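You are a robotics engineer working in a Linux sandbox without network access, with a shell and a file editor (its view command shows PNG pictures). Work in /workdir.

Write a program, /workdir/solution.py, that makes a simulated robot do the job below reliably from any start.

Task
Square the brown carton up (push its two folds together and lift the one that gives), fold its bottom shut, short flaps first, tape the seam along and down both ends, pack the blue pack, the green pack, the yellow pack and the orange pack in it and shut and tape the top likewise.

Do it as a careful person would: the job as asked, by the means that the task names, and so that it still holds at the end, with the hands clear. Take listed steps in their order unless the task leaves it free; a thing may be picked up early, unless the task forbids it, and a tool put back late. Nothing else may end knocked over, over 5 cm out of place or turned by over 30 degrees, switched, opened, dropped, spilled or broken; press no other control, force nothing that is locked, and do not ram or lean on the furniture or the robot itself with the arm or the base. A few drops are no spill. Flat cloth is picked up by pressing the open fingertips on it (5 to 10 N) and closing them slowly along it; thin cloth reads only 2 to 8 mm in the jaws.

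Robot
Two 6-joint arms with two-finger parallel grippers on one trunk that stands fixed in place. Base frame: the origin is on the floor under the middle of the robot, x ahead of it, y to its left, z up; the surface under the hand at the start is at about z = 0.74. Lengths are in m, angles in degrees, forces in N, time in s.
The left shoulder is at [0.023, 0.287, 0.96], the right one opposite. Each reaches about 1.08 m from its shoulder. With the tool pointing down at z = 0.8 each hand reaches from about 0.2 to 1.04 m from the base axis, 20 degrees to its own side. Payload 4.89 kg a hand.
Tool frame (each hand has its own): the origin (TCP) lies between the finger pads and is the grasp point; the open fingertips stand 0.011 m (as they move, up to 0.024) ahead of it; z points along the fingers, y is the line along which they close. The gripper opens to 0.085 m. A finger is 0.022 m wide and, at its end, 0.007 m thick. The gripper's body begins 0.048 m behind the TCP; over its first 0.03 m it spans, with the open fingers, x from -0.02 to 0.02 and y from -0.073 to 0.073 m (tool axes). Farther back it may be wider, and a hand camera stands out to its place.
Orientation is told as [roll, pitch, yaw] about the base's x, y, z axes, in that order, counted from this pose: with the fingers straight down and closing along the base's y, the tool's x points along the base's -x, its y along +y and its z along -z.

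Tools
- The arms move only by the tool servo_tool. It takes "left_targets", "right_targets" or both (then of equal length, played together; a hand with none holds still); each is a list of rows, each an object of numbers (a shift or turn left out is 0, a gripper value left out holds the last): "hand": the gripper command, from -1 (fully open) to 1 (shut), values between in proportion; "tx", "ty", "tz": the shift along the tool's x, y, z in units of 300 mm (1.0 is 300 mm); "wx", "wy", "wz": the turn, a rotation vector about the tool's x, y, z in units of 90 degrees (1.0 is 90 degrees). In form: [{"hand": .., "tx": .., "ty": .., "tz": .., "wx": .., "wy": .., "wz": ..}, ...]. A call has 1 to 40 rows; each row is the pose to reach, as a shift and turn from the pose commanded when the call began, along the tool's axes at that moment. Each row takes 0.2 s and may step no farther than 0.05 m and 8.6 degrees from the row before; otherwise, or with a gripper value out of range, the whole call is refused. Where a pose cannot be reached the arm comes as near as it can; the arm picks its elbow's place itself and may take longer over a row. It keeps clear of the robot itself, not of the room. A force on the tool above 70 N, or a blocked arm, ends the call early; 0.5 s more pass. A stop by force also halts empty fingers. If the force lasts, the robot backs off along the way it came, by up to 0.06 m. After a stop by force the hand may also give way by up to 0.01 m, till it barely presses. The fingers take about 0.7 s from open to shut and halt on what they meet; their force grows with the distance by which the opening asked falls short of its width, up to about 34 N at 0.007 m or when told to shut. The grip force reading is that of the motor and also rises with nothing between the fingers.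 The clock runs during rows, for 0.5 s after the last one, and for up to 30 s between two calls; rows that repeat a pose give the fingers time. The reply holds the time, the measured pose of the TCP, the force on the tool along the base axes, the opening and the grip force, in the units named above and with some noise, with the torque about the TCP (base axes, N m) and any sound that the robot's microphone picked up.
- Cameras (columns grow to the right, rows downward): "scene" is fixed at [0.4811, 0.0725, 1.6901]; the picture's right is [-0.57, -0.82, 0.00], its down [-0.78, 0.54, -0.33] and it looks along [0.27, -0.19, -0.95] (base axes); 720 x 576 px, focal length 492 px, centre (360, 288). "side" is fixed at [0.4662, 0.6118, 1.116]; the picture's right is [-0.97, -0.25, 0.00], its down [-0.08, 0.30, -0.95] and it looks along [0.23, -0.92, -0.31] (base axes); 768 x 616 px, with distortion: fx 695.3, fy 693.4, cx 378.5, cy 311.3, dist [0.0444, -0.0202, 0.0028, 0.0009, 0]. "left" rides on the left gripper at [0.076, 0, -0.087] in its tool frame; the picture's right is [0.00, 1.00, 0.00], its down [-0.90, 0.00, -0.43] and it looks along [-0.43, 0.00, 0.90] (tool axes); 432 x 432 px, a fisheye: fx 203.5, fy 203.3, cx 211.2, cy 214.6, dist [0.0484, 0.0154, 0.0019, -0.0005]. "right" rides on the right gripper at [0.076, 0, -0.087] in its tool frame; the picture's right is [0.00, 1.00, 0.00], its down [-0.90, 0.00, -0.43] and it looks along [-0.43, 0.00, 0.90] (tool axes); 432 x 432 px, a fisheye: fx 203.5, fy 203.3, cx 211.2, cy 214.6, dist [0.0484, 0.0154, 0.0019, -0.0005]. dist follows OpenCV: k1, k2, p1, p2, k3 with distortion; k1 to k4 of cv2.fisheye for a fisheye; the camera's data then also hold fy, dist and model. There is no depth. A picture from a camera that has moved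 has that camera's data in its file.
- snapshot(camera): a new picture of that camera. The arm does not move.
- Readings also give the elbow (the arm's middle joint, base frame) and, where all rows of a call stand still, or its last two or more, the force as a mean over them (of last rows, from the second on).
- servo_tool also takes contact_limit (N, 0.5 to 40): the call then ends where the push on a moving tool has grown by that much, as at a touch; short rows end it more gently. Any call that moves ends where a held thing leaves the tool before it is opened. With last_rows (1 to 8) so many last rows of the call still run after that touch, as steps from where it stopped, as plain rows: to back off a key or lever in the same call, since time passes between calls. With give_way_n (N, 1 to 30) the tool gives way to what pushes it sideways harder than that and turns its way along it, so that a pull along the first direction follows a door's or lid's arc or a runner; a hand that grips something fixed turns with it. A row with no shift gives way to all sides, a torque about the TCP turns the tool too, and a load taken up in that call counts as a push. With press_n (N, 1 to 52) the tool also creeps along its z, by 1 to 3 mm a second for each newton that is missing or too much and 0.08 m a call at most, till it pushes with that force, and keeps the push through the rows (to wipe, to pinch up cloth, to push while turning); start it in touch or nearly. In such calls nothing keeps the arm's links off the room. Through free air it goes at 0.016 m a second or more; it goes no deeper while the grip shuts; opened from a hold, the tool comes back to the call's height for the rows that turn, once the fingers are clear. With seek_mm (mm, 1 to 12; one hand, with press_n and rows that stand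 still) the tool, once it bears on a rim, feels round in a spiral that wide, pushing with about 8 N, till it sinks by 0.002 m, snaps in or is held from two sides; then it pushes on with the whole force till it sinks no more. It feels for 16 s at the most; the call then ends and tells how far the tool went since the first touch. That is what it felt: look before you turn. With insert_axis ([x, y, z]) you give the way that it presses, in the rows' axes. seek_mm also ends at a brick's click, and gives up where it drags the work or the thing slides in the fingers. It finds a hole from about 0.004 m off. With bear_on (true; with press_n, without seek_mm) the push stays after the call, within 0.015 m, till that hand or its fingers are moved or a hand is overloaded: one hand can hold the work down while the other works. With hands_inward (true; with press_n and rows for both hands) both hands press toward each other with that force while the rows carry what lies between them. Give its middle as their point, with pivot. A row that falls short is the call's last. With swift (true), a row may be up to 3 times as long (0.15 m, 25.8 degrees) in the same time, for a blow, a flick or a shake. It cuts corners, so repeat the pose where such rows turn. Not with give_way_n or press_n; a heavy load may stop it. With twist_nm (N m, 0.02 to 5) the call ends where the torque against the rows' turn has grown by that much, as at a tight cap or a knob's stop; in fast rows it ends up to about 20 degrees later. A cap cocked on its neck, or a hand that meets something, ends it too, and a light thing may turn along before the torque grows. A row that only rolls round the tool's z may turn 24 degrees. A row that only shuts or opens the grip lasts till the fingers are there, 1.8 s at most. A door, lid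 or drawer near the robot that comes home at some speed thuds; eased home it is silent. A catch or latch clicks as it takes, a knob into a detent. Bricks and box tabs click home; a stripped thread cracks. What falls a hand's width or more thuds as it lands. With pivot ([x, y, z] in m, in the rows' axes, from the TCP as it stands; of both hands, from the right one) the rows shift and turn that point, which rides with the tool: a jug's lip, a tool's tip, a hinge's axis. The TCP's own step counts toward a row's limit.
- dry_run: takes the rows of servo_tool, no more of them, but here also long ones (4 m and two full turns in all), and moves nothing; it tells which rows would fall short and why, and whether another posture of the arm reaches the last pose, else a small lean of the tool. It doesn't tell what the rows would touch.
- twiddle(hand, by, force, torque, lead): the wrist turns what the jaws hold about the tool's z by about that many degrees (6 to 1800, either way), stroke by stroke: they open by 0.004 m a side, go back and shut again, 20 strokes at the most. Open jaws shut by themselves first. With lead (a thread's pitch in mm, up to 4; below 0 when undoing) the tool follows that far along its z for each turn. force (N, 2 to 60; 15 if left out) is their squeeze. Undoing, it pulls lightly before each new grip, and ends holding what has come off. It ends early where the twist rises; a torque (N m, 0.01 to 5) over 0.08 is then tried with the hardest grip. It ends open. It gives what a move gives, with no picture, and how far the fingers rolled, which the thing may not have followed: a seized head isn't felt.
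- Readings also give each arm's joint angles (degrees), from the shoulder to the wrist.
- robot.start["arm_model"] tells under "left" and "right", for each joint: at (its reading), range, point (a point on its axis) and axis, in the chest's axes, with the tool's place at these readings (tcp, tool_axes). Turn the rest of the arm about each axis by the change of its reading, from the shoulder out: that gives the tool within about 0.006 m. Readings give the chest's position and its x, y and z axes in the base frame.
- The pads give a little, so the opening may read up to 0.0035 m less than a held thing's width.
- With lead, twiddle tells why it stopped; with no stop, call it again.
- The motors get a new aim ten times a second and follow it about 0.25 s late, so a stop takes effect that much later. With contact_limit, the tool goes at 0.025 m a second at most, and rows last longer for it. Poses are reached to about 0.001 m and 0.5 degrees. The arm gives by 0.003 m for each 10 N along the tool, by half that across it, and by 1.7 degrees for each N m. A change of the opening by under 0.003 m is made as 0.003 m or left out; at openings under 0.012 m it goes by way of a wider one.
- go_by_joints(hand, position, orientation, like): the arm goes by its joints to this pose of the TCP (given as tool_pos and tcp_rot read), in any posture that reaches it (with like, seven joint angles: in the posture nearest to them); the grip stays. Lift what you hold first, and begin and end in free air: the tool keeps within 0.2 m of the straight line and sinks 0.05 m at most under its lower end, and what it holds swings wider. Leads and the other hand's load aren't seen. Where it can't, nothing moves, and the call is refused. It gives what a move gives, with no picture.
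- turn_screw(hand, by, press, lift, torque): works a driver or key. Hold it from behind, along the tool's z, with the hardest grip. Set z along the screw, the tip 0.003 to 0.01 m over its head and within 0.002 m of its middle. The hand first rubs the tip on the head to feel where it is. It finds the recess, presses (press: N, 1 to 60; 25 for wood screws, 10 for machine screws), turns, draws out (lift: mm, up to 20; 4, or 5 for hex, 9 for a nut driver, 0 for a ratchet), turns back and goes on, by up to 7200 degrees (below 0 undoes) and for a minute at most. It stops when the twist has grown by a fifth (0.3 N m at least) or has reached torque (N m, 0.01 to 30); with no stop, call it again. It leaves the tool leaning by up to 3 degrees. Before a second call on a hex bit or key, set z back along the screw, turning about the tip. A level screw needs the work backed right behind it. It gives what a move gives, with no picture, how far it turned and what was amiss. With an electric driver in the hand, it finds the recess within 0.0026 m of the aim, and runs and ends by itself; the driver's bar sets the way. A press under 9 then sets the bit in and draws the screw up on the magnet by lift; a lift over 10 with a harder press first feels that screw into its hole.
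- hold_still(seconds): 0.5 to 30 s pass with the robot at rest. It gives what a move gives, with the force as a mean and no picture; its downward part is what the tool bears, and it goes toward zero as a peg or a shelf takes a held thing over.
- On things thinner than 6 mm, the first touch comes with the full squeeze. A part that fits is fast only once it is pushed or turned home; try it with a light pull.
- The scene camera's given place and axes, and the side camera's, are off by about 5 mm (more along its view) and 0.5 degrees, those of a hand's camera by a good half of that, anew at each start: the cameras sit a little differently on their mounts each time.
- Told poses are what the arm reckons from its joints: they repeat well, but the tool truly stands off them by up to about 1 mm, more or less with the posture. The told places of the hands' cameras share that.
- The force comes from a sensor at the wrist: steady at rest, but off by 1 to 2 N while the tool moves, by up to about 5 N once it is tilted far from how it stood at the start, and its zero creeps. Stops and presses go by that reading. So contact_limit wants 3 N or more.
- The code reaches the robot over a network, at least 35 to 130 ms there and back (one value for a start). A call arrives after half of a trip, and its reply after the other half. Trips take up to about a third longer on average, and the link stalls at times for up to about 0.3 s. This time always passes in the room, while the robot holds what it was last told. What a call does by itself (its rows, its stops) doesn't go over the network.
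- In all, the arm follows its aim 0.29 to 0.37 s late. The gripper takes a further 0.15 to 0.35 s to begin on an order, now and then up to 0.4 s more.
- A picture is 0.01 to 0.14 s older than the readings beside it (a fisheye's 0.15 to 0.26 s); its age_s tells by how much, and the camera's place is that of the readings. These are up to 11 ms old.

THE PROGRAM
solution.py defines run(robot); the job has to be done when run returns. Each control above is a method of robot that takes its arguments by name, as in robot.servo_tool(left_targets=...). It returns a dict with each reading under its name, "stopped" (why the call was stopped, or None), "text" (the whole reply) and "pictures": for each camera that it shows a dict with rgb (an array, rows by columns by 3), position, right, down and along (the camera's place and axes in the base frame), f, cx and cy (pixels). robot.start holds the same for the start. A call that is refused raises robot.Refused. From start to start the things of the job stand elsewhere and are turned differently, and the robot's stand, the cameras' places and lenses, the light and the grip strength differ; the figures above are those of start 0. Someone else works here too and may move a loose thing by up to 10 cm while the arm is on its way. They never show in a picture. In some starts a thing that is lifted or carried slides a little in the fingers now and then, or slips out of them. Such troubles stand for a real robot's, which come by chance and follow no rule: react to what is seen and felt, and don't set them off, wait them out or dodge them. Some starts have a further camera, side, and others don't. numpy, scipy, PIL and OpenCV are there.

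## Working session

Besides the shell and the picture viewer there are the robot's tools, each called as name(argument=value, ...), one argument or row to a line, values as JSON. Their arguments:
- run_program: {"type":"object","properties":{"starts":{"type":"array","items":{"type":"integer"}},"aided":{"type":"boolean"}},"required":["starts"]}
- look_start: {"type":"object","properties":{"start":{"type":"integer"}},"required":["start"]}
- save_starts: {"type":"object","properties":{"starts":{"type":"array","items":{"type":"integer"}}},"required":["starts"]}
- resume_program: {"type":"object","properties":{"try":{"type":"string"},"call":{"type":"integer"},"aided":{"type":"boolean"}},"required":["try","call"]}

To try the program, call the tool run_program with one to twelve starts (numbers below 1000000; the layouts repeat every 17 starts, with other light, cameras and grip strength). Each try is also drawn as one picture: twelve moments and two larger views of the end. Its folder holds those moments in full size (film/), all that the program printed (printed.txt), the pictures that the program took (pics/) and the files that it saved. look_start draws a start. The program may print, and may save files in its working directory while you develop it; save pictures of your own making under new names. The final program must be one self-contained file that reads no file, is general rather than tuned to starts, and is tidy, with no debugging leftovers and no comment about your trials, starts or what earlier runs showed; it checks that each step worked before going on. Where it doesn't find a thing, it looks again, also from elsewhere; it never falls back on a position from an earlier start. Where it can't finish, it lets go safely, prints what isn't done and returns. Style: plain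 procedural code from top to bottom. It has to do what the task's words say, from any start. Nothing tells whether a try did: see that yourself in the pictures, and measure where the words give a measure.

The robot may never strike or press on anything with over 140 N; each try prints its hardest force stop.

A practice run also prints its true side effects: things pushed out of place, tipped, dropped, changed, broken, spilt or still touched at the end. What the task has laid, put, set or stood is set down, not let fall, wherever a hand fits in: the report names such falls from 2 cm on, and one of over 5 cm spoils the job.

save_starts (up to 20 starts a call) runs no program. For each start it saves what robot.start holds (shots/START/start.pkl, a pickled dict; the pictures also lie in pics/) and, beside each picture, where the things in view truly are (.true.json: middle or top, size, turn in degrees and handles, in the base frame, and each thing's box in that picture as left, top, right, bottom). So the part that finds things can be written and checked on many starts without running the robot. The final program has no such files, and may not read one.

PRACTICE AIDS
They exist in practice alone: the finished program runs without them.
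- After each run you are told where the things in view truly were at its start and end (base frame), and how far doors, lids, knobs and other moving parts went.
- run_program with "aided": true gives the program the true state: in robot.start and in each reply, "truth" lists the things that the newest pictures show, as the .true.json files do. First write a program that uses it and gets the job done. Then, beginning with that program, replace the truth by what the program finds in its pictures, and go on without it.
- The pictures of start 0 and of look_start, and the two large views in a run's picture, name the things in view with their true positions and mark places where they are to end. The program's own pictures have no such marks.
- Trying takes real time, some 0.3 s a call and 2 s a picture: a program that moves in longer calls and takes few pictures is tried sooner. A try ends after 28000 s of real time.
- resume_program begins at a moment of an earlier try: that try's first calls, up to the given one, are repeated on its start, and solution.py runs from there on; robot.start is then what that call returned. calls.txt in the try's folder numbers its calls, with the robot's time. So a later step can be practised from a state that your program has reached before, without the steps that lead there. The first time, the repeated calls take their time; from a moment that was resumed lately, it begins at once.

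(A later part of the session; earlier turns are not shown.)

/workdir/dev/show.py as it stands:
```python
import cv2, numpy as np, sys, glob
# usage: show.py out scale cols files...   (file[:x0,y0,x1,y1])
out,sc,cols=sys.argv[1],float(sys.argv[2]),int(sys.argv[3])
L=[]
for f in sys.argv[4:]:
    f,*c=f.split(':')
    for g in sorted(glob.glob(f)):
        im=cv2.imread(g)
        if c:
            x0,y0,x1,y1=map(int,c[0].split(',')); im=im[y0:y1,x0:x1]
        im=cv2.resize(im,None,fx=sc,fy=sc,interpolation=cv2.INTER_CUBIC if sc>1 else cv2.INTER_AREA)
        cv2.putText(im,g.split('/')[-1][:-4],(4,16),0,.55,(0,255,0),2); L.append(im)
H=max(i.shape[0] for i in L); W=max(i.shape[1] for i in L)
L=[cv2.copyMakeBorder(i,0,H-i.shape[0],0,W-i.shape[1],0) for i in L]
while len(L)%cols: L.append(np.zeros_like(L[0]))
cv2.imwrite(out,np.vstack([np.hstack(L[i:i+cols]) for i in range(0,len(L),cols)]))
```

View /tmp/a.png

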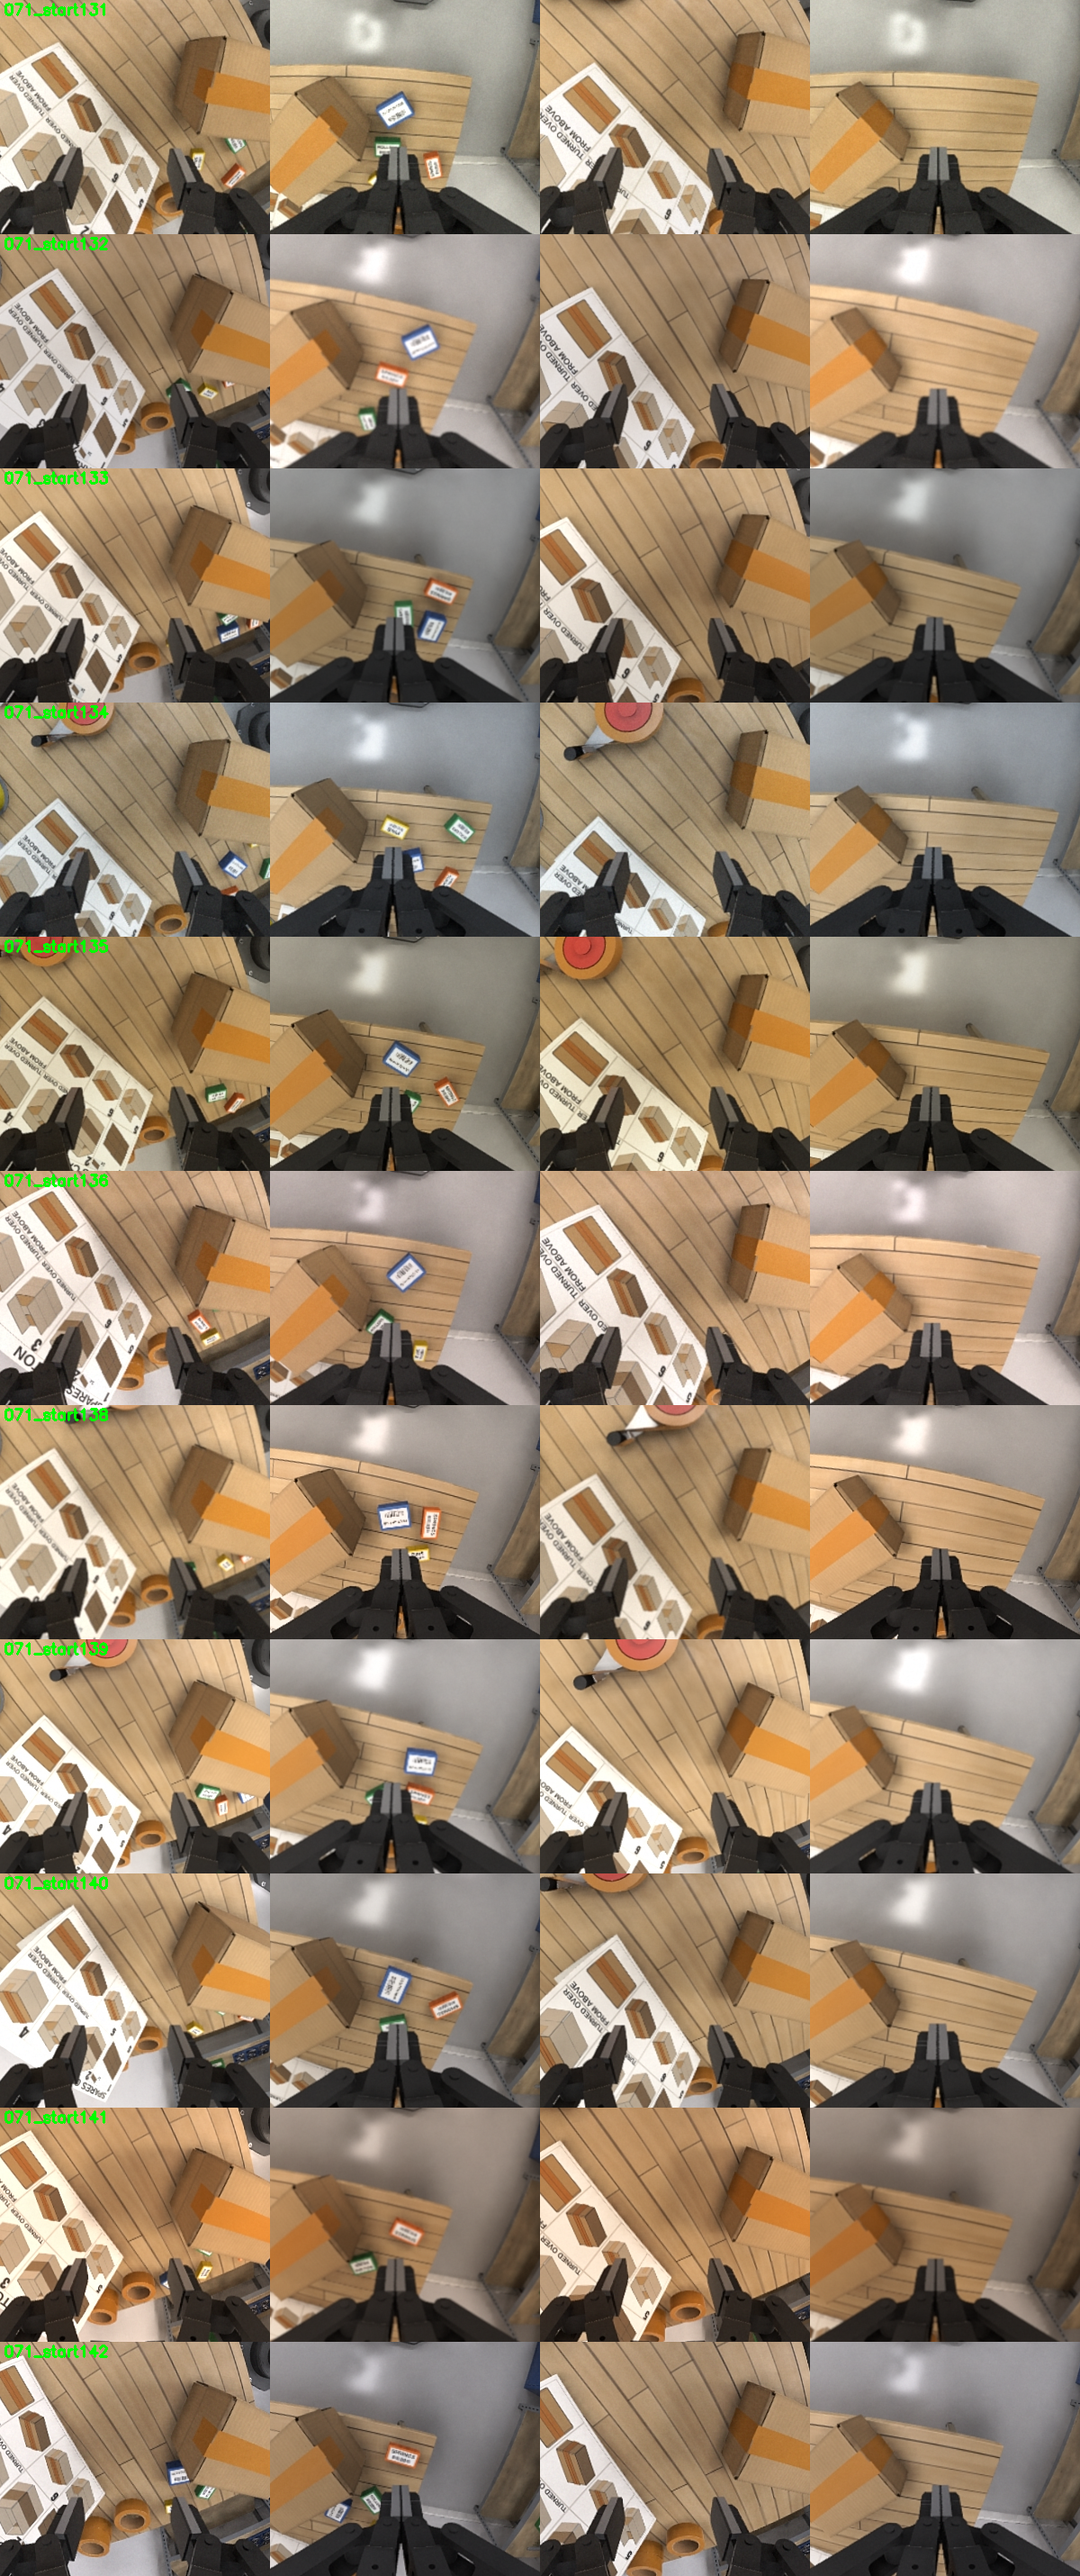

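run_program(
  starts=[0,1,3,5,7,9,12,14],
  aided=true,
)

```text
start 0: the program ran to its end; ended at 239 s after 110 calls; force stops 0; side effects: pk carton back bottom is still touched; pk carton front bottom is still touched; picture: runs/072_start0/film.png
truly, at the start (base frame, m): brown carton middle [0.782, -0.224, 0.742], turned -101.0 degrees; blue pack middle [0.623, 0.027, 0.757], turned -38.0 degrees; brown carton inside top [0.741, -0.217, 0.818], turned -101.0 degrees; green pack middle [0.771, -0.018, 0.755], turned 150.0 degrees; yellow pack middle [0.85, 0.106, 0.753], turned -177.0 degrees; orange pack middle [0.859, 0.014, 0.754], turned 99.0 degrees; brown carton back bottom flap middle [0.67, -0.356, 0.751], turned to 0.0 degrees (shut 90.0, open 0.0); brown carton right bottom flap middle [0.668, -0.386, 0.744], turned to -0.0 degrees (shut 90.0, open 0.0); brown carton back wall middle [0.755, -0.372, 0.751], turned to 178.0 degrees (shut 90.0, open 0.0); brown carton front bottom flap middle [0.698, -0.208, 0.742], turned to 0.0 degrees (shut 90.0, open 0.0); brown carton left bottom flap middle [0.707, -0.179, 0.748], turned to 0.0 degrees (shut 90.0, open 0.0); brown carton left wall middle [0.788, -0.195, 0.748], turned to 2.0 degrees (shut 90.0, open 0.0); brown carton back top flap middle [0.839, -0.388, 0.751], turned to 0.0 degrees (shut 90.0, open 0.0); red tape gun middle [0.768, -0.574, 0.769], turned 5.0 degrees; brown carton front top flap middle [0.867, -0.24, 0.742], turned to 0.0 degrees (shut 90.0, open 0.0); brown carton left top flap middle [0.869, -0.21, 0.748], turned to 0.0 degrees (shut 90.0, open 0.0)
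truly, at the end (base frame, m): brown carton middle [0.651, -0.228, 0.864], turned -45.0 degrees; blue pack middle [0.623, 0.027, 0.757], turned -38.0 degrees; brown carton inside top [0.705, -0.173, 0.906], turned -45.0 degrees; green pack middle [0.771, -0.018, 0.755], turned 150.0 degrees; yellow pack middle [0.85, 0.106, 0.753], turned -177.0 degrees; orange pack middle [0.859, 0.014, 0.754], turned 99.0 degrees; brown carton left bottom flap middle [0.657, -0.128, 0.908], turned to 90.0 degrees (shut 90.0, open 0.0); brown carton left wall middle [0.631, -0.1, 0.864], turned to 87.4 degrees (shut 90.0, open 0.0); brown carton front bottom flap middle [0.678, -0.2, 0.912], turned to 90.3 degrees (shut 90.0, open 0.0); brown carton back bottom flap middle [0.737, -0.15, 0.912], turned to 90.3 degrees (shut 90.0, open 0.0); brown carton back wall middle [0.763, -0.123, 0.864], turned to 92.6 degrees (shut 90.0, open 0.0); brown carton left top flap middle [0.631, -0.1, 0.781], turned to 0.0 degrees (shut 90.0, open 0.0); brown carton right bottom flap middle [0.757, -0.222, 0.908], turned to 90.0 degrees (shut 90.0, open 0.0); brown carton front top flap middle [0.652, -0.226, 0.778], turned to 2.6 degrees (shut 90.0, open 0.0); brown carton back top flap middle [0.763, -0.123, 0.778], turned to 0.6 degrees (shut 90.0, open 0.0); brown carton right wall middle [0.783, -0.25, 0.864], turned to 87.4 degrees (shut 90.0, open 0.0)
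truly, parts that move: brown carton back bottom flap turns from 90 (shut) to 0 (open) degrees: 0 at the start, 0 to 90.4 on the way, 90.3 at the end; brown carton right bottom flap turns from 90 (shut) to 0 (open) degrees: -0 at the start, -0 to 93.3 on the way, 90 at the end; brown carton back wall turns from 90 (shut) to 0 (open) degrees: 178 at the start, 45 to 178 on the way, 92.6 at the end; brown carton front bottom flap turns from 90 (shut) to 0 (open) degrees: 0 at the start, 0 to 90.3 on the way, 90.3 at the end; brown carton left bottom flap turns from 90 (shut) to 0 (open) degrees: 0 at the start, 0 to 93.9 on the way, 90 at the end; brown carton left wall turns from 90 (shut) to 0 (open) degrees: 2 at the start, 2 to 135 on the way, 87.4 at the end; brown carton back top flap turns from 90 (shut) to 0 (open) degrees: 0 at the start, -0.9 to 0.7 on the way, 0.6 at the end; brown carton front top flap turns from 90 (shut) to 0 (open) degrees: 0 at the start, -0.1 to 6 on the way, 2.6 at the end
dropped at share 0.01, call 107
stop at call 108
edge 0.552 box [ 0.7065 -0.179 ] None

start 1: the program ran to its end; ended at 292 s after 137 calls; force stops 0; side effects: pk carton back bottom is still touched; pk carton front bottom is still touched; picture: runs/072_start1/film.png
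truly, at the start (base frame, m): brown carton middle [0.769, -0.147, 0.742], turned -72.0 degrees; blue pack middle [0.76, 0.042, 0.757], turned -166.0 degrees; brown carton inside top [0.729, -0.16, 0.818], turned -72.0 degrees; green pack middle [0.863, 0.034, 0.755], turned 162.0 degrees; yellow pack middle [0.898, 0.149, 0.753], turned 161.0 degrees; orange pack middle [0.761, 0.16, 0.754], turned 49.0 degrees; brown carton back bottom flap middle [0.735, -0.316, 0.751], turned to 0.0 degrees (shut 90.0, open 0.0); brown carton right bottom flap middle [0.748, -0.343, 0.744], turned to -0.0 degrees (shut 90.0, open 0.0); brown carton front bottom flap middle [0.687, -0.174, 0.742], turned to 0.0 degrees (shut 90.0, open 0.0); brown carton left bottom flap middle [0.681, -0.144, 0.748], turned to 0.0 degrees (shut 90.0, open 0.0); brown carton back wall middle [0.816, -0.289, 0.751], turned to 178.0 degrees (shut 90.0, open 0.0); brown carton left wall middle [0.76, -0.118, 0.748], turned to 2.0 degrees (shut 90.0, open 0.0); brown carton left top flap middle [0.838, -0.092, 0.748], turned to 0.0 degrees (shut 90.0, open 0.0); brown carton right wall middle [0.826, -0.318, 0.744], turned to 2.0 degrees (shut 90.0, open 0.0); brown carton front top flap middle [0.851, -0.119, 0.742], turned to 0.0 degrees (shut 90.0, open 0.0)
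truly, at the end (base frame, m): brown carton middle [0.71, -0.216, 0.864], turned -44.0 degrees; blue pack middle [0.76, 0.042, 0.757], turned -166.0 degrees; brown carton inside top [0.764, -0.16, 0.906], turned -44.0 degrees; green pack middle [0.863, 0.034, 0.755], turned 162.0 degrees; yellow pack middle [0.898, 0.149, 0.753], turned 161.0 degrees; orange pack middle [0.761, 0.16, 0.754], turned 49.0 degrees; brown carton left bottom flap middle [0.715, -0.116, 0.908], turned to 90.0 degrees (shut 90.0, open 0.0); brown carton left wall middle [0.689, -0.088, 0.864], turned to 87.5 degrees (shut 90.0, open 0.0); brown carton front bottom flap middle [0.737, -0.188, 0.912], turned to 90.3 degrees (shut 90.0, open 0.0); brown carton back bottom flap middle [0.795, -0.137, 0.912], turned to 90.3 degrees (shut 90.0, open 0.0); brown carton back wall middle [0.821, -0.109, 0.864], turned to 92.5 degrees (shut 90.0, open 0.0); brown carton left top flap middle [0.689, -0.088, 0.781], turned to -0.0 degrees (shut 90.0, open 0.0); brown carton right bottom flap middle [0.816, -0.209, 0.908], turned to 90.0 degrees (shut 90.0, open 0.0); brown carton front top flap middle [0.712, -0.214, 0.778], turned to 2.6 degrees (shut 90.0, open 0.0); brown carton back top flap middle [0.821, -0.11, 0.778], turned to 2.1 degrees (shut 90.0, open 0.0); brown carton right wall middle [0.843, -0.237, 0.864], turned to 87.5 degrees (shut 90.0, open 0.0)
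truly, parts that move: brown carton back bottom flap turns from 90 (shut) to 0 (open) degrees: 0 at the start, 0 to 90.4 on the way, 90.3 at the end; brown carton right bottom flap turns from 90 (shut) to 0 (open) degrees: -0 at the start, -0 to 94.2 on the way, 90 at the end; brown carton front bottom flap turns from 90 (shut) to 0 (open) degrees: 0 at the start, 0 to 90.3 on the way, 90.3 at the end; brown carton left bottom flap turns from 90 (shut) to 0 (open) degrees: 0 at the start, 0 to 93.5 on the way, 90 at the end; brown carton back wall turns from 90 (shut) to 0 (open) degrees: 178 at the start, 45 to 178 on the way, 92.5 at the end; brown carton left wall turns from 90 (shut) to 0 (open) degrees: 2 at the start, 2 to 135.1 on the way, 87.5 at the end; brown carton left top flap turns from 90 (shut) to 0 (open) degrees: 0 at the start, 0 to 0 on the way, -0 at the end; brown carton right wall turns from 90 (shut) to 0 (open) degrees: 2 at the start, 2 to 135.1 on the way, 87.5 at the end
Picking the tape gun up: the tape gun has slipped out of the fingers.
dropped at share 0.00, call 133
stop at call 134
edge 0.654 box [ 0.763  -0.1643] None

start 3: the program ran to its end; ended at 236 s after 111 calls; force stops 0; side effects: pk carton back bottom is still touched; pk carton front bottom is still touched; picture: runs/072_start3/film.png
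truly, at the start (base frame, m): brown carton middle [0.714, -0.076, 0.742], turned -88.0 degrees; blue pack middle [0.682, 0.174, 0.757], turned -83.0 degrees; brown carton inside top [0.672, -0.077, 0.818], turned -88.0 degrees; green pack middle [0.806, 0.1, 0.755], turned 136.0 degrees; yellow pack middle [0.885, 0.236, 0.753], turned -180.0 degrees; orange pack middle [0.774, 0.201, 0.754], turned 86.0 degrees; brown carton back bottom flap middle [0.633, -0.229, 0.751], turned to 0.0 degrees (shut 90.0, open 0.0); brown carton right bottom flap middle [0.638, -0.259, 0.744], turned to -0.0 degrees (shut 90.0, open 0.0); brown carton back wall middle [0.72, -0.226, 0.751], turned to 178.0 degrees (shut 90.0, open 0.0); brown carton right wall middle [0.721, -0.256, 0.744], turned to 2.0 degrees (shut 90.0, open 0.0); brown carton front bottom flap middle [0.628, -0.079, 0.742], turned to 0.0 degrees (shut 90.0, open 0.0); brown carton left bottom flap middle [0.631, -0.049, 0.748], turned to 0.0 degrees (shut 90.0, open 0.0); brown carton back top flap middle [0.806, -0.222, 0.751], turned to 0.0 degrees (shut 90.0, open 0.0); brown carton right top flap middle [0.803, -0.253, 0.744], turned to -0.0 degrees (shut 90.0, open 0.0); brown carton left wall middle [0.713, -0.046, 0.748], turned to 2.0 degrees (shut 90.0, open 0.0); brown carton front top flap middle [0.801, -0.073, 0.742], turned to 0.0 degrees (shut 90.0, open 0.0)
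truly, at the end (base frame, m): brown carton middle [0.651, -0.16, 0.864], turned -45.0 degrees; blue pack middle [0.682, 0.174, 0.757], turned -83.0 degrees; brown carton inside top [0.705, -0.106, 0.906], turned -45.0 degrees; green pack middle [0.806, 0.1, 0.755], turned 136.0 degrees; yellow pack middle [0.885, 0.236, 0.753], turned -180.0 degrees; orange pack middle [0.774, 0.201, 0.754], turned 86.0 degrees; brown carton left bottom flap middle [0.658, -0.058, 0.908], turned to 90.0 degrees (shut 90.0, open 0.0); brown carton left wall middle [0.631, -0.031, 0.864], turned to 89.1 degrees (shut 90.0, open 0.0); brown carton back bottom flap middle [0.734, -0.08, 0.912], turned to 90.3 degrees (shut 90.0, open 0.0); brown carton front bottom flap middle [0.678, -0.133, 0.912], turned to 90.3 degrees (shut 90.0, open 0.0); brown carton back wall middle [0.762, -0.053, 0.864], turned to 90.9 degrees (shut 90.0, open 0.0); brown carton left top flap middle [0.631, -0.031, 0.781], turned to 0.0 degrees (shut 90.0, open 0.0); brown carton right bottom flap middle [0.755, -0.155, 0.908], turned to 90.0 degrees (shut 90.0, open 0.0); brown carton back top flap middle [0.761, -0.054, 0.778], turned to 1.1 degrees (shut 90.0, open 0.0); brown carton front top flap middle [0.652, -0.159, 0.778], turned to 2.4 degrees (shut 90.0, open 0.0); brown carton right wall middle [0.781, -0.183, 0.864], turned to 89.1 degrees (shut 90.0, open 0.0)
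truly, parts that move: brown carton back bottom flap turns from 90 (shut) to 0 (open) degrees: 0 at the start, 0 to 90.5 on the way, 90.3 at the end; brown carton right bottom flap turns from 90 (shut) to 0 (open) degrees: -0 at the start, -0 to 93.4 on the way, 90 at the end; brown carton back wall turns from 90 (shut) to 0 (open) degrees: 178 at the start, 45 to 178 on the way, 90.9 at the end; brown carton right wall turns from 90 (shut) to 0 (open) degrees: 2 at the start, 2 to 135.1 on the way, 89.1 at the end; brown carton front bottom flap turns from 90 (shut) to 0 (open) degrees: 0 at the start, 0 to 90.3 on the way, 90.3 at the end; brown carton left bottom flap turns from 90 (shut) to 0 (open) degrees: 0 at the start, 0 to 93.2 on the way, 90 at the end; brown carton back top flap turns from 90 (shut) to 0 (open) degrees: 0 at the start, 0 to 1.2 on the way, 1.1 at the end; brown carton right top flap turns from 90 (shut) to 0 (open) degrees: -0 at the start, -0 to -0 on the way, -0 at the end
dropped at share 0.47, call 108
stop at call 109
edge 0.600 box [ 0.7025 -0.1089] None

start 5: the program ran to its end; ended at 235 s after 111 calls; force stops 0; side effects: pk carton back bottom is still touched; pk carton front bottom is still touched; picture: runs/072_start5/film.png
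truly, at the start (base frame, m): brown carton middle [0.726, -0.178, 0.742], turned -70.0 degrees; blue pack middle [0.934, 0.125, 0.757], turned -163.0 degrees; brown carton inside top [0.686, -0.192, 0.818], turned -70.0 degrees; green pack middle [0.799, 0.041, 0.755], turned -58.0 degrees; yellow pack middle [0.83, 0.149, 0.753], turned 53.0 degrees; orange pack middle [0.681, 0.13, 0.754], turned -102.0 degrees; brown carton back bottom flap middle [0.697, -0.348, 0.751], turned to 0.0 degrees (shut 90.0, open 0.0); brown carton front bottom flap middle [0.645, -0.208, 0.742], turned to 0.0 degrees (shut 90.0, open 0.0); brown carton left bottom flap middle [0.638, -0.178, 0.748], turned to 0.0 degrees (shut 90.0, open 0.0); brown carton right bottom flap middle [0.711, -0.375, 0.744], turned to -0.0 degrees (shut 90.0, open 0.0); brown carton back wall middle [0.778, -0.318, 0.751], turned to 178.0 degrees (shut 90.0, open 0.0); brown carton left wall middle [0.715, -0.149, 0.748], turned to 2.0 degrees (shut 90.0, open 0.0); brown carton right wall middle [0.788, -0.347, 0.744], turned to 2.0 degrees (shut 90.0, open 0.0); brown carton back top flap middle [0.859, -0.288, 0.751], turned to 0.0 degrees (shut 90.0, open 0.0); brown carton left top flap middle [0.793, -0.121, 0.748], turned to 0.0 degrees (shut 90.0, open 0.0); brown carton front top flap middle [0.807, -0.148, 0.742], turned to 0.0 degrees (shut 90.0, open 0.0)
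truly, at the end (base frame, m): brown carton middle [0.656, -0.162, 0.864], turned -44.0 degrees; blue pack middle [0.934, 0.125, 0.757], turned -163.0 degrees; brown carton inside top [0.709, -0.107, 0.906], turned -44.0 degrees; green pack middle [0.799, 0.041, 0.755], turned -58.0 degrees; yellow pack middle [0.83, 0.149, 0.753], turned 53.0 degrees; orange pack middle [0.681, 0.13, 0.754], turned -102.0 degrees; brown carton left bottom flap middle [0.661, -0.062, 0.908], turned to 90.0 degrees (shut 90.0, open 0.0); brown carton left wall middle [0.634, -0.035, 0.864], turned to 87.9 degrees (shut 90.0, open 0.0); brown carton front bottom flap middle [0.683, -0.135, 0.912], turned to 90.3 degrees (shut 90.0, open 0.0); brown carton back bottom flap middle [0.74, -0.082, 0.912], turned to 90.3 degrees (shut 90.0, open 0.0); brown carton back wall middle [0.766, -0.055, 0.864], turned to 92.1 degrees (shut 90.0, open 0.0); brown carton left top flap middle [0.634, -0.035, 0.781], turned to 0.0 degrees (shut 90.0, open 0.0); brown carton right bottom flap middle [0.762, -0.155, 0.908], turned to 90.0 degrees (shut 90.0, open 0.0); brown carton front top flap middle [0.659, -0.16, 0.778], turned to 5.2 degrees (shut 90.0, open 0.0); brown carton back top flap middle [0.766, -0.055, 0.778], turned to 1.1 degrees (shut 90.0, open 0.0); brown carton right wall middle [0.789, -0.182, 0.864], turned to 87.9 degrees (shut 90.0, open 0.0)
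truly, parts that move: brown carton back bottom flap turns from 90 (shut) to 0 (open) degrees: 0 at the start, 0 to 90.4 on the way, 90.3 at the end; brown carton front bottom flap turns from 90 (shut) to 0 (open) degrees: 0 at the start, 0 to 90.3 on the way, 90.3 at the end; brown carton left bottom flap turns from 90 (shut) to 0 (open) degrees: 0 at the start, 0 to 93.3 on the way, 90 at the end; brown carton right bottom flap turns from 90 (shut) to 0 (open) degrees: -0 at the start, -0 to 93.9 on the way, 90 at the end; brown carton back wall turns from 90 (shut) to 0 (open) degrees: 178 at the start, 45 to 178 on the way, 92.1 at the end; brown carton left wall turns from 90 (shut) to 0 (open) degrees: 2 at the start, 2 to 135.1 on the way, 87.9 at the end; brown carton right wall turns from 90 (shut) to 0 (open) degrees: 2 at the start, 2 to 135.1 on the way, 87.9 at the end; brown carton back top flap turns from 90 (shut) to 0 (open) degrees: 0 at the start, -0.8 to 1.1 on the way, 1.1 at the end
dropped at share 0.09, call 108
stop at call 109
edge 0.602 box [ 0.711 -0.111] None

start 7: the program ran to its end; ended at 263 s after 122 calls; force stops 0; side effects: pk carton back bottom is still touched; pk carton front bottom is still touched; picture: runs/072_start7/film.png
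truly, at the start (base frame, m): brown carton middle [0.876, -0.182, 0.742], turned -74.0 degrees; blue pack middle [0.805, 0.122, 0.757], turned 61.0 degrees; brown carton inside top [0.836, -0.193, 0.818], turned -74.0 degrees; green pack middle [0.864, 0.014, 0.755], turned 45.0 degrees; yellow pack middle [0.916, 0.112, 0.753], turned -76.0 degrees; orange pack middle [1.002, 0.0, 0.754], turned -66.0 degrees; brown carton back bottom flap middle [0.834, -0.349, 0.751], turned to 0.0 degrees (shut 90.0, open 0.0); brown carton right bottom flap middle [0.846, -0.377, 0.744], turned to -0.0 degrees (shut 90.0, open 0.0); brown carton front bottom flap middle [0.793, -0.205, 0.742], turned to 0.0 degrees (shut 90.0, open 0.0); brown carton left bottom flap middle [0.789, -0.175, 0.748], turned to 0.0 degrees (shut 90.0, open 0.0); brown carton back wall middle [0.917, -0.326, 0.751], turned to 178.0 degrees (shut 90.0, open 0.0); brown carton right wall middle [0.926, -0.355, 0.744], turned to 2.0 degrees (shut 90.0, open 0.0)
truly, at the end (base frame, m): brown carton middle [0.761, -0.201, 0.864], turned -44.0 degrees; blue pack middle [0.805, 0.122, 0.757], turned 61.0 degrees; brown carton inside top [0.814, -0.146, 0.906], turned -44.0 degrees; green pack middle [0.864, 0.014, 0.755], turned 45.0 degrees; yellow pack middle [0.916, 0.112, 0.753], turned -76.0 degrees; orange pack middle [1.002, 0.0, 0.754], turned -66.0 degrees; brown carton left bottom flap middle [0.766, -0.101, 0.908], turned to 90.0 degrees (shut 90.0, open 0.0); brown carton left wall middle [0.739, -0.073, 0.864], turned to 88.2 degrees (shut 90.0, open 0.0); brown carton front bottom flap middle [0.787, -0.174, 0.912], turned to 90.3 degrees (shut 90.0, open 0.0); brown carton back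 bottom flap middle [0.844, -0.122, 0.912], turned to 90.3 degrees (shut 90.0, open 0.0); brown carton back wall middle [0.871, -0.094, 0.864], turned to 91.8 degrees (shut 90.0, open 0.0); brown carton left top flap middle [0.739, -0.073, 0.781], turned to 0.0 degrees (shut 90.0, open 0.0); brown carton right bottom flap middle [0.866, -0.195, 0.908], turned to 90.0 degrees (shut 90.0, open 0.0); brown carton front top flap middle [0.762, -0.2, 0.778], turned to 2.5 degrees (shut 90.0, open 0.0); brown carton back top flap middle [0.871, -0.094, 0.778], turned to 0.4 degrees (shut 90.0, open 0.0); brown carton right wall middle [0.893, -0.222, 0.864], turned to 88.2 degrees (shut 90.0, open 0.0)
truly, parts that move: brown carton back bottom flap turns from 90 (shut) to 0 (open) degrees: 0 at the start, 0 to 90.4 on the way, 90.3 at the end; brown carton right bottom flap turns from 90 (shut) to 0 (open) degrees: -0 at the start, -0 to 94.8 on the way, 90 at the end; brown carton front bottom flap turns from 90 (shut) to 0 (open) degrees: 0 at the start, 0 to 90.3 on the way, 90.3 at the end; brown carton left bottom flap turns from 90 (shut) to 0 (open) degrees: 0 at the start, 0 to 93.8 on the way, 90 at the end; brown carton back wall turns from 90 (shut) to 0 (open) degrees: 178 at the start, 45 to 178 on the way, 91.8 at the end; brown carton right wall turns from 90 (shut) to 0 (open) degrees: 2 at the start, 2 to 135.1 on the way, 88.2 at the end; brown carton left wall turns from 90 (shut) to 0 (open) degrees: 2 at the start, 2 to 135.1 on the way, 88.2 at the end; brown carton back top flap turns from 90 (shut) to 0 (open) degrees: 0 at the start, -0.8 to 0.4 on the way, 0.4 at the end
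dropped at share 0.26, call 119
stop at call 120
edge 0.704 box [ 0.8129 -0.1484] None

start 9: the program ran to its end; ended at 253 s after 117 calls; force stops 0; side effects: pk carton back bottom is still touched; pk carton front bottom is still touched; picture: runs/072_start9/film.png
truly, at the start (base frame, m): brown carton middle [0.647, -0.168, 0.742], turned -80.0 degrees; blue pack middle [0.625, 0.077, 0.757], turned 120.0 degrees; brown carton inside top [0.605, -0.176, 0.818], turned -80.0 degrees; green pack middle [0.582, 0.184, 0.755], turned 174.0 degrees; yellow pack middle [0.744, 0.021, 0.753], turned 37.0 degrees; orange pack middle [0.813, 0.204, 0.754], turned 68.0 degrees; brown carton back wall middle [0.672, -0.316, 0.751], turned to 178.0 degrees (shut 90.0, open 0.0); brown carton back bottom flap middle [0.587, -0.331, 0.751], turned to 0.0 degrees (shut 90.0, open 0.0); brown carton right wall middle [0.678, -0.346, 0.744], turned to 2.0 degrees (shut 90.0, open 0.0); brown carton right bottom flap middle [0.596, -0.36, 0.744], turned to -0.0 degrees (shut 90.0, open 0.0); brown carton back top flap middle [0.757, -0.301, 0.751], turned to 0.0 degrees (shut 90.0, open 0.0); brown carton front bottom flap middle [0.561, -0.183, 0.742], turned to 0.0 degrees (shut 90.0, open 0.0); brown carton left wall middle [0.641, -0.139, 0.748], turned to 2.0 degrees (shut 90.0, open 0.0); brown carton left bottom flap middle [0.56, -0.153, 0.748], turned to 0.0 degrees (shut 90.0, open 0.0); brown carton front top flap middle [0.732, -0.153, 0.742], turned to 0.0 degrees (shut 90.0, open 0.0); brown carton left top flap middle [0.723, -0.124, 0.748], turned to 0.0 degrees (shut 90.0, open 0.0)
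truly, at the end (base frame, m): brown carton middle [0.653, -0.198, 0.864], turned -44.0 degrees; blue pack middle [0.625, 0.077, 0.757], turned 120.0 degrees; brown carton inside top [0.706, -0.143, 0.906], turned -44.0 degrees; green pack middle [0.582, 0.184, 0.755], turned 174.0 degrees; yellow pack middle [0.744, 0.021, 0.753], turned 37.0 degrees; orange pack middle [0.813, 0.204, 0.754], turned 68.0 degrees; brown carton left bottom flap middle [0.657, -0.098, 0.908], turned to 90.0 degrees (shut 90.0, open 0.0); brown carton left wall middle [0.631, -0.071, 0.864], turned to 87.7 degrees (shut 90.0, open 0.0); brown carton front bottom flap middle [0.679, -0.171, 0.912], turned to 90.3 degrees (shut 90.0, open 0.0); brown carton back bottom flap middle [0.737, -0.119, 0.912], turned to 90.3 degrees (shut 90.0, open 0.0); brown carton back wall middle [0.763, -0.091, 0.864], turned to 92.3 degrees (shut 90.0, open 0.0); brown carton left top flap middle [0.631, -0.071, 0.781], turned to 0.0 degrees (shut 90.0, open 0.0); brown carton right bottom flap middle [0.759, -0.191, 0.908], turned to 90.0 degrees (shut 90.0, open 0.0); brown carton front top flap middle [0.654, -0.197, 0.778], turned to 2.5 degrees (shut 90.0, open 0.0); brown carton back top flap middle [0.763, -0.092, 0.778], turned to 0.9 degrees (shut 90.0, open 0.0); brown carton right wall middle [0.785, -0.218, 0.864], turned to 87.7 degrees (shut 90.0, open 0.0)
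truly, parts that move: brown carton back wall turns from 90 (shut) to 0 (open) degrees: 178 at the start, 45 to 178 on the way, 92.3 at the end; brown carton back bottom flap turns from 90 (shut) to 0 (open) degrees: 0 at the start, 0 to 90.4 on the way, 90.3 at the end; brown carton right wall turns from 90 (shut) to 0 (open) degrees: 2 at the start, 2 to 135.1 on the way, 87.7 at the end; brown carton right bottom flap turns from 90 (shut) to 0 (open) degrees: -0 at the start, -0 to 94.7 on the way, 90 at the end; brown carton back top flap turns from 90 (shut) to 0 (open) degrees: 0 at the start, -0.1 to 0.9 on the way, 0.9 at the end; brown carton front bottom flap turns from 90 (shut) to 0 (open) degrees: 0 at the start, 0 to 90.3 on the way, 90.3 at the end; brown carton left wall turns from 90 (shut) to 0 (open) degrees: 2 at the start, 2 to 135.1 on the way, 87.7 at the end; brown carton left bottom flap turns from 90 (shut) to 0 (open) degrees: 0 at the start, 0 to 93.4 on the way, 90 at the end
dropped at share 0.69, call 114
stop at call 115
edge 0.504 box [ 0.7078 -0.1488] None

start 12: the program ran to its end; ended at 236 s after 107 calls; force stops 0; side effects: pk carton back bottom is still touched; pk carton front bottom is still touched; picture: runs/072_start12/film.png
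truly, at the start (base frame, m): brown carton middle [0.741, -0.242, 0.742], turned -88.0 degrees; blue pack middle [0.645, -0.05, 0.757], turned 126.0 degrees; brown carton inside top [0.699, -0.243, 0.818], turned -88.0 degrees; green pack middle [0.749, -0.062, 0.755], turned 92.0 degrees; yellow pack middle [0.87, -0.078, 0.753], turned -127.0 degrees; orange pack middle [0.8, 0.068, 0.754], turned -160.0 degrees; brown carton back bottom flap middle [0.66, -0.394, 0.751], turned to 0.0 degrees (shut 90.0, open 0.0); brown carton front bottom flap middle [0.654, -0.245, 0.742], turned to 0.0 degrees (shut 90.0, open 0.0); brown carton right bottom flap middle [0.664, -0.424, 0.744], turned to -0.0 degrees (shut 90.0, open 0.0); brown carton left bottom flap middle [0.657, -0.214, 0.748], turned to 0.0 degrees (shut 90.0, open 0.0); brown carton back wall middle [0.746, -0.391, 0.751], turned to 178.0 degrees (shut 90.0, open 0.0); brown carton right wall middle [0.747, -0.422, 0.744], turned to 2.0 degrees (shut 90.0, open 0.0); brown carton left wall middle [0.74, -0.212, 0.748], turned to 2.0 degrees (shut 90.0, open 0.0); brown carton back top flap middle [0.832, -0.389, 0.751], turned to 0.0 degrees (shut 90.0, open 0.0); brown carton right top flap middle [0.829, -0.419, 0.744], turned to -0.0 degrees (shut 90.0, open 0.0); brown carton left top flap middle [0.822, -0.209, 0.748], turned to 0.0 degrees (shut 90.0, open 0.0)
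truly, at the end (base frame, m): brown carton middle [0.651, -0.286, 0.864], turned -44.0 degrees; blue pack middle [0.645, -0.05, 0.757], turned 126.0 degrees; brown carton inside top [0.704, -0.231, 0.906], turned -44.0 degrees; green pack middle [0.749, -0.062, 0.755], turned 92.0 degrees; yellow pack middle [0.87, -0.078, 0.753], turned -127.0 degrees; orange pack middle [0.8, 0.068, 0.754], turned -160.0 degrees; brown carton left bottom flap middle [0.655, -0.185, 0.908], turned to 90.0 degrees (shut 90.0, open 0.0); brown carton left wall middle [0.629, -0.158, 0.864], turned to 88.2 degrees (shut 90.0, open 0.0); brown carton front bottom flap middle [0.677, -0.258, 0.912], turned to 90.3 degrees (shut 90.0, open 0.0); brown carton back bottom flap middle [0.734, -0.206, 0.912], turned to 90.3 degrees (shut 90.0, open 0.0); brown carton back wall middle [0.761, -0.178, 0.864], turned to 91.8 degrees (shut 90.0, open 0.0); brown carton left top flap middle [0.629, -0.158, 0.781], turned to -0.0 degrees (shut 90.0, open 0.0); brown carton right bottom flap middle [0.756, -0.279, 0.908], turned to 90.0 degrees (shut 90.0, open 0.0); brown carton front top flap middle [0.651, -0.286, 0.778], turned to 0.6 degrees (shut 90.0, open 0.0); brown carton back top flap middle [0.761, -0.178, 0.778], turned to -0.1 degrees (shut 90.0, open 0.0); brown carton right wall middle [0.783, -0.306, 0.864], turned to 88.2 degrees (shut 90.0, open 0.0)
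truly, parts that move: brown carton back bottom flap turns from 90 (shut) to 0 (open) degrees: 0 at the start, 0 to 90.5 on the way, 90.3 at the end; brown carton front bottom flap turns from 90 (shut) to 0 (open) degrees: 0 at the start, 0 to 90.3 on the way, 90.3 at the end; brown carton right bottom flap turns from 90 (shut) to 0 (open) degrees: -0 at the start, -0 to 94.1 on the way, 90 at the end; brown carton left bottom flap turns from 90 (shut) to 0 (open) degrees: 0 at the start, 0 to 93.6 on the way, 90 at the end; brown carton back wall turns from 90 (shut) to 0 (open) degrees: 178 at the start, 45 to 178 on the way, 91.8 at the end; brown carton right wall turns from 90 (shut) to 0 (open) degrees: 2 at the start, 2 to 135.1 on the way, 88.2 at the end; brown carton left wall turns from 90 (shut) to 0 (open) degrees: 2 at the start, 2 to 135.1 on the way, 88.2 at the end; brown carton back top flap turns from 90 (shut) to 0 (open) degrees: 0 at the start, -1.3 to 0.4 on the way, -0.1 at the end
dropped at share 0.47, call 104
stop at call 105
edge 0.550 box [ 0.7015 -0.2337] None

start 14: the program ran to its end; ended at 250 s after 117 calls; force stops 0; side effects: pk carton back bottom is still touched; pk carton front bottom is still touched; picture: runs/072_start14/film.png
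truly, at the start (base frame, m): brown carton middle [0.733, -0.145, 0.742], turned -71.0 degrees; blue pack middle [0.748, 0.202, 0.757], turned -4.0 degrees; brown carton inside top [0.693, -0.158, 0.818], turned -71.0 degrees; green pack middle [0.728, 0.121, 0.755], turned -163.0 degrees; yellow pack middle [0.925, 0.141, 0.753], turned 13.0 degrees; orange pack middle [0.645, 0.196, 0.754], turned -100.0 degrees; brown carton back bottom flap middle [0.7, -0.315, 0.751], turned to 0.0 degrees (shut 90.0, open 0.0); brown carton right bottom flap middle [0.714, -0.342, 0.744], turned to -0.0 degrees (shut 90.0, open 0.0); brown carton front bottom flap middle [0.652, -0.173, 0.742], turned to 0.0 degrees (shut 90.0, open 0.0); brown carton left bottom flap middle [0.646, -0.143, 0.748], turned to 0.0 degrees (shut 90.0, open 0.0); brown carton back wall middle [0.782, -0.287, 0.751], turned to 178.0 degrees (shut 90.0, open 0.0); brown carton right wall middle [0.792, -0.315, 0.744], turned to 2.0 degrees (shut 90.0, open 0.0); brown carton left wall middle [0.724, -0.116, 0.748], turned to 2.0 degrees (shut 90.0, open 0.0); brown carton back top flap middle [0.863, -0.259, 0.751], turned to 0.0 degrees (shut 90.0, open 0.0); brown carton right top flap middle [0.87, -0.288, 0.744], turned to -0.0 degrees (shut 90.0, open 0.0); red tape gun middle [0.82, -0.512, 0.769], turned 9.0 degrees
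truly, at the end (base frame, m): brown carton middle [0.658, -0.158, 0.864], turned -44.0 degrees; blue pack middle [0.748, 0.202, 0.757], turned -4.0 degrees; brown carton inside top [0.712, -0.103, 0.906], turned -44.0 degrees; green pack middle [0.728, 0.121, 0.755], turned -163.0 degrees; yellow pack middle [0.925, 0.141, 0.753], turned 13.0 degrees; orange pack middle [0.645, 0.196, 0.754], turned -100.0 degrees; brown carton left bottom flap middle [0.664, -0.058, 0.908], turned to 90.0 degrees (shut 90.0, open 0.0); brown carton left wall middle [0.637, -0.03, 0.864], turned to 87.9 degrees (shut 90.0, open 0.0); brown carton front bottom flap middle [0.685, -0.131, 0.912], turned to 90.3 degrees (shut 90.0, open 0.0); brown carton back bottom flap middle [0.743, -0.079, 0.912], turned to 90.3 degrees (shut 90.0, open 0.0); brown carton back wall middle [0.769, -0.052, 0.864], turned to 92.2 degrees (shut 90.0, open 0.0); brown carton left top flap middle [0.638, -0.03, 0.781], turned to 0.0 degrees (shut 90.0, open 0.0); brown carton right bottom flap middle [0.764, -0.152, 0.908], turned to 90.0 degrees (shut 90.0, open 0.0); brown carton front top flap middle [0.659, -0.157, 0.778], turned to 2.2 degrees (shut 90.0, open 0.0); brown carton back top flap middle [0.769, -0.052, 0.778], turned to 0.6 degrees (shut 90.0, open 0.0); brown carton right wall middle [0.79, -0.18, 0.864], turned to 87.9 degrees (shut 90.0, open 0.0)
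truly, parts that move: brown carton back bottom flap turns from 90 (shut) to 0 (open) degrees: 0 at the start, 0 to 90.5 on the way, 90.3 at the end; brown carton right bottom flap turns from 90 (shut) to 0 (open) degrees: -0 at the start, -0 to 93.9 on the way, 90 at the end; brown carton front bottom flap turns from 90 (shut) to 0 (open) degrees: 0 at the start, 0 to 90.3 on the way, 90.3 at the end; brown carton left bottom flap turns from 90 (shut) to 0 (open) degrees: 0 at the start, 0 to 93.5 on the way, 90 at the end; brown carton back wall turns from 90 (shut) to 0 (open) degrees: 178 at the start, 45 to 178 on the way, 92.2 at the end; brown carton right wall turns from 90 (shut) to 0 (open) degrees: 2 at the start, 2 to 135.1 on the way, 87.9 at the end; brown carton left wall turns from 90 (shut) to 0 (open) degrees: 2 at the start, 2 to 135.1 on the way, 87.9 at the end; brown carton back top flap turns from 90 (shut) to 0 (open) degrees: 0 at the start, -0.6 to 0.6 on the way, 0.6 at the end
dropped at share 0.51, call 114
stop at call 115
edge 0.604 box [ 0.7131 -0.1078] None
```

```bash
cd /workdir && python3 dev/show.py /tmp/a.png 0.9 4 $(for s in 0 1 3 5 7 9 12 14; do ls runs/072_start$s/pics/*_right.png | tail -1; done)
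```

```text
(no output)
```

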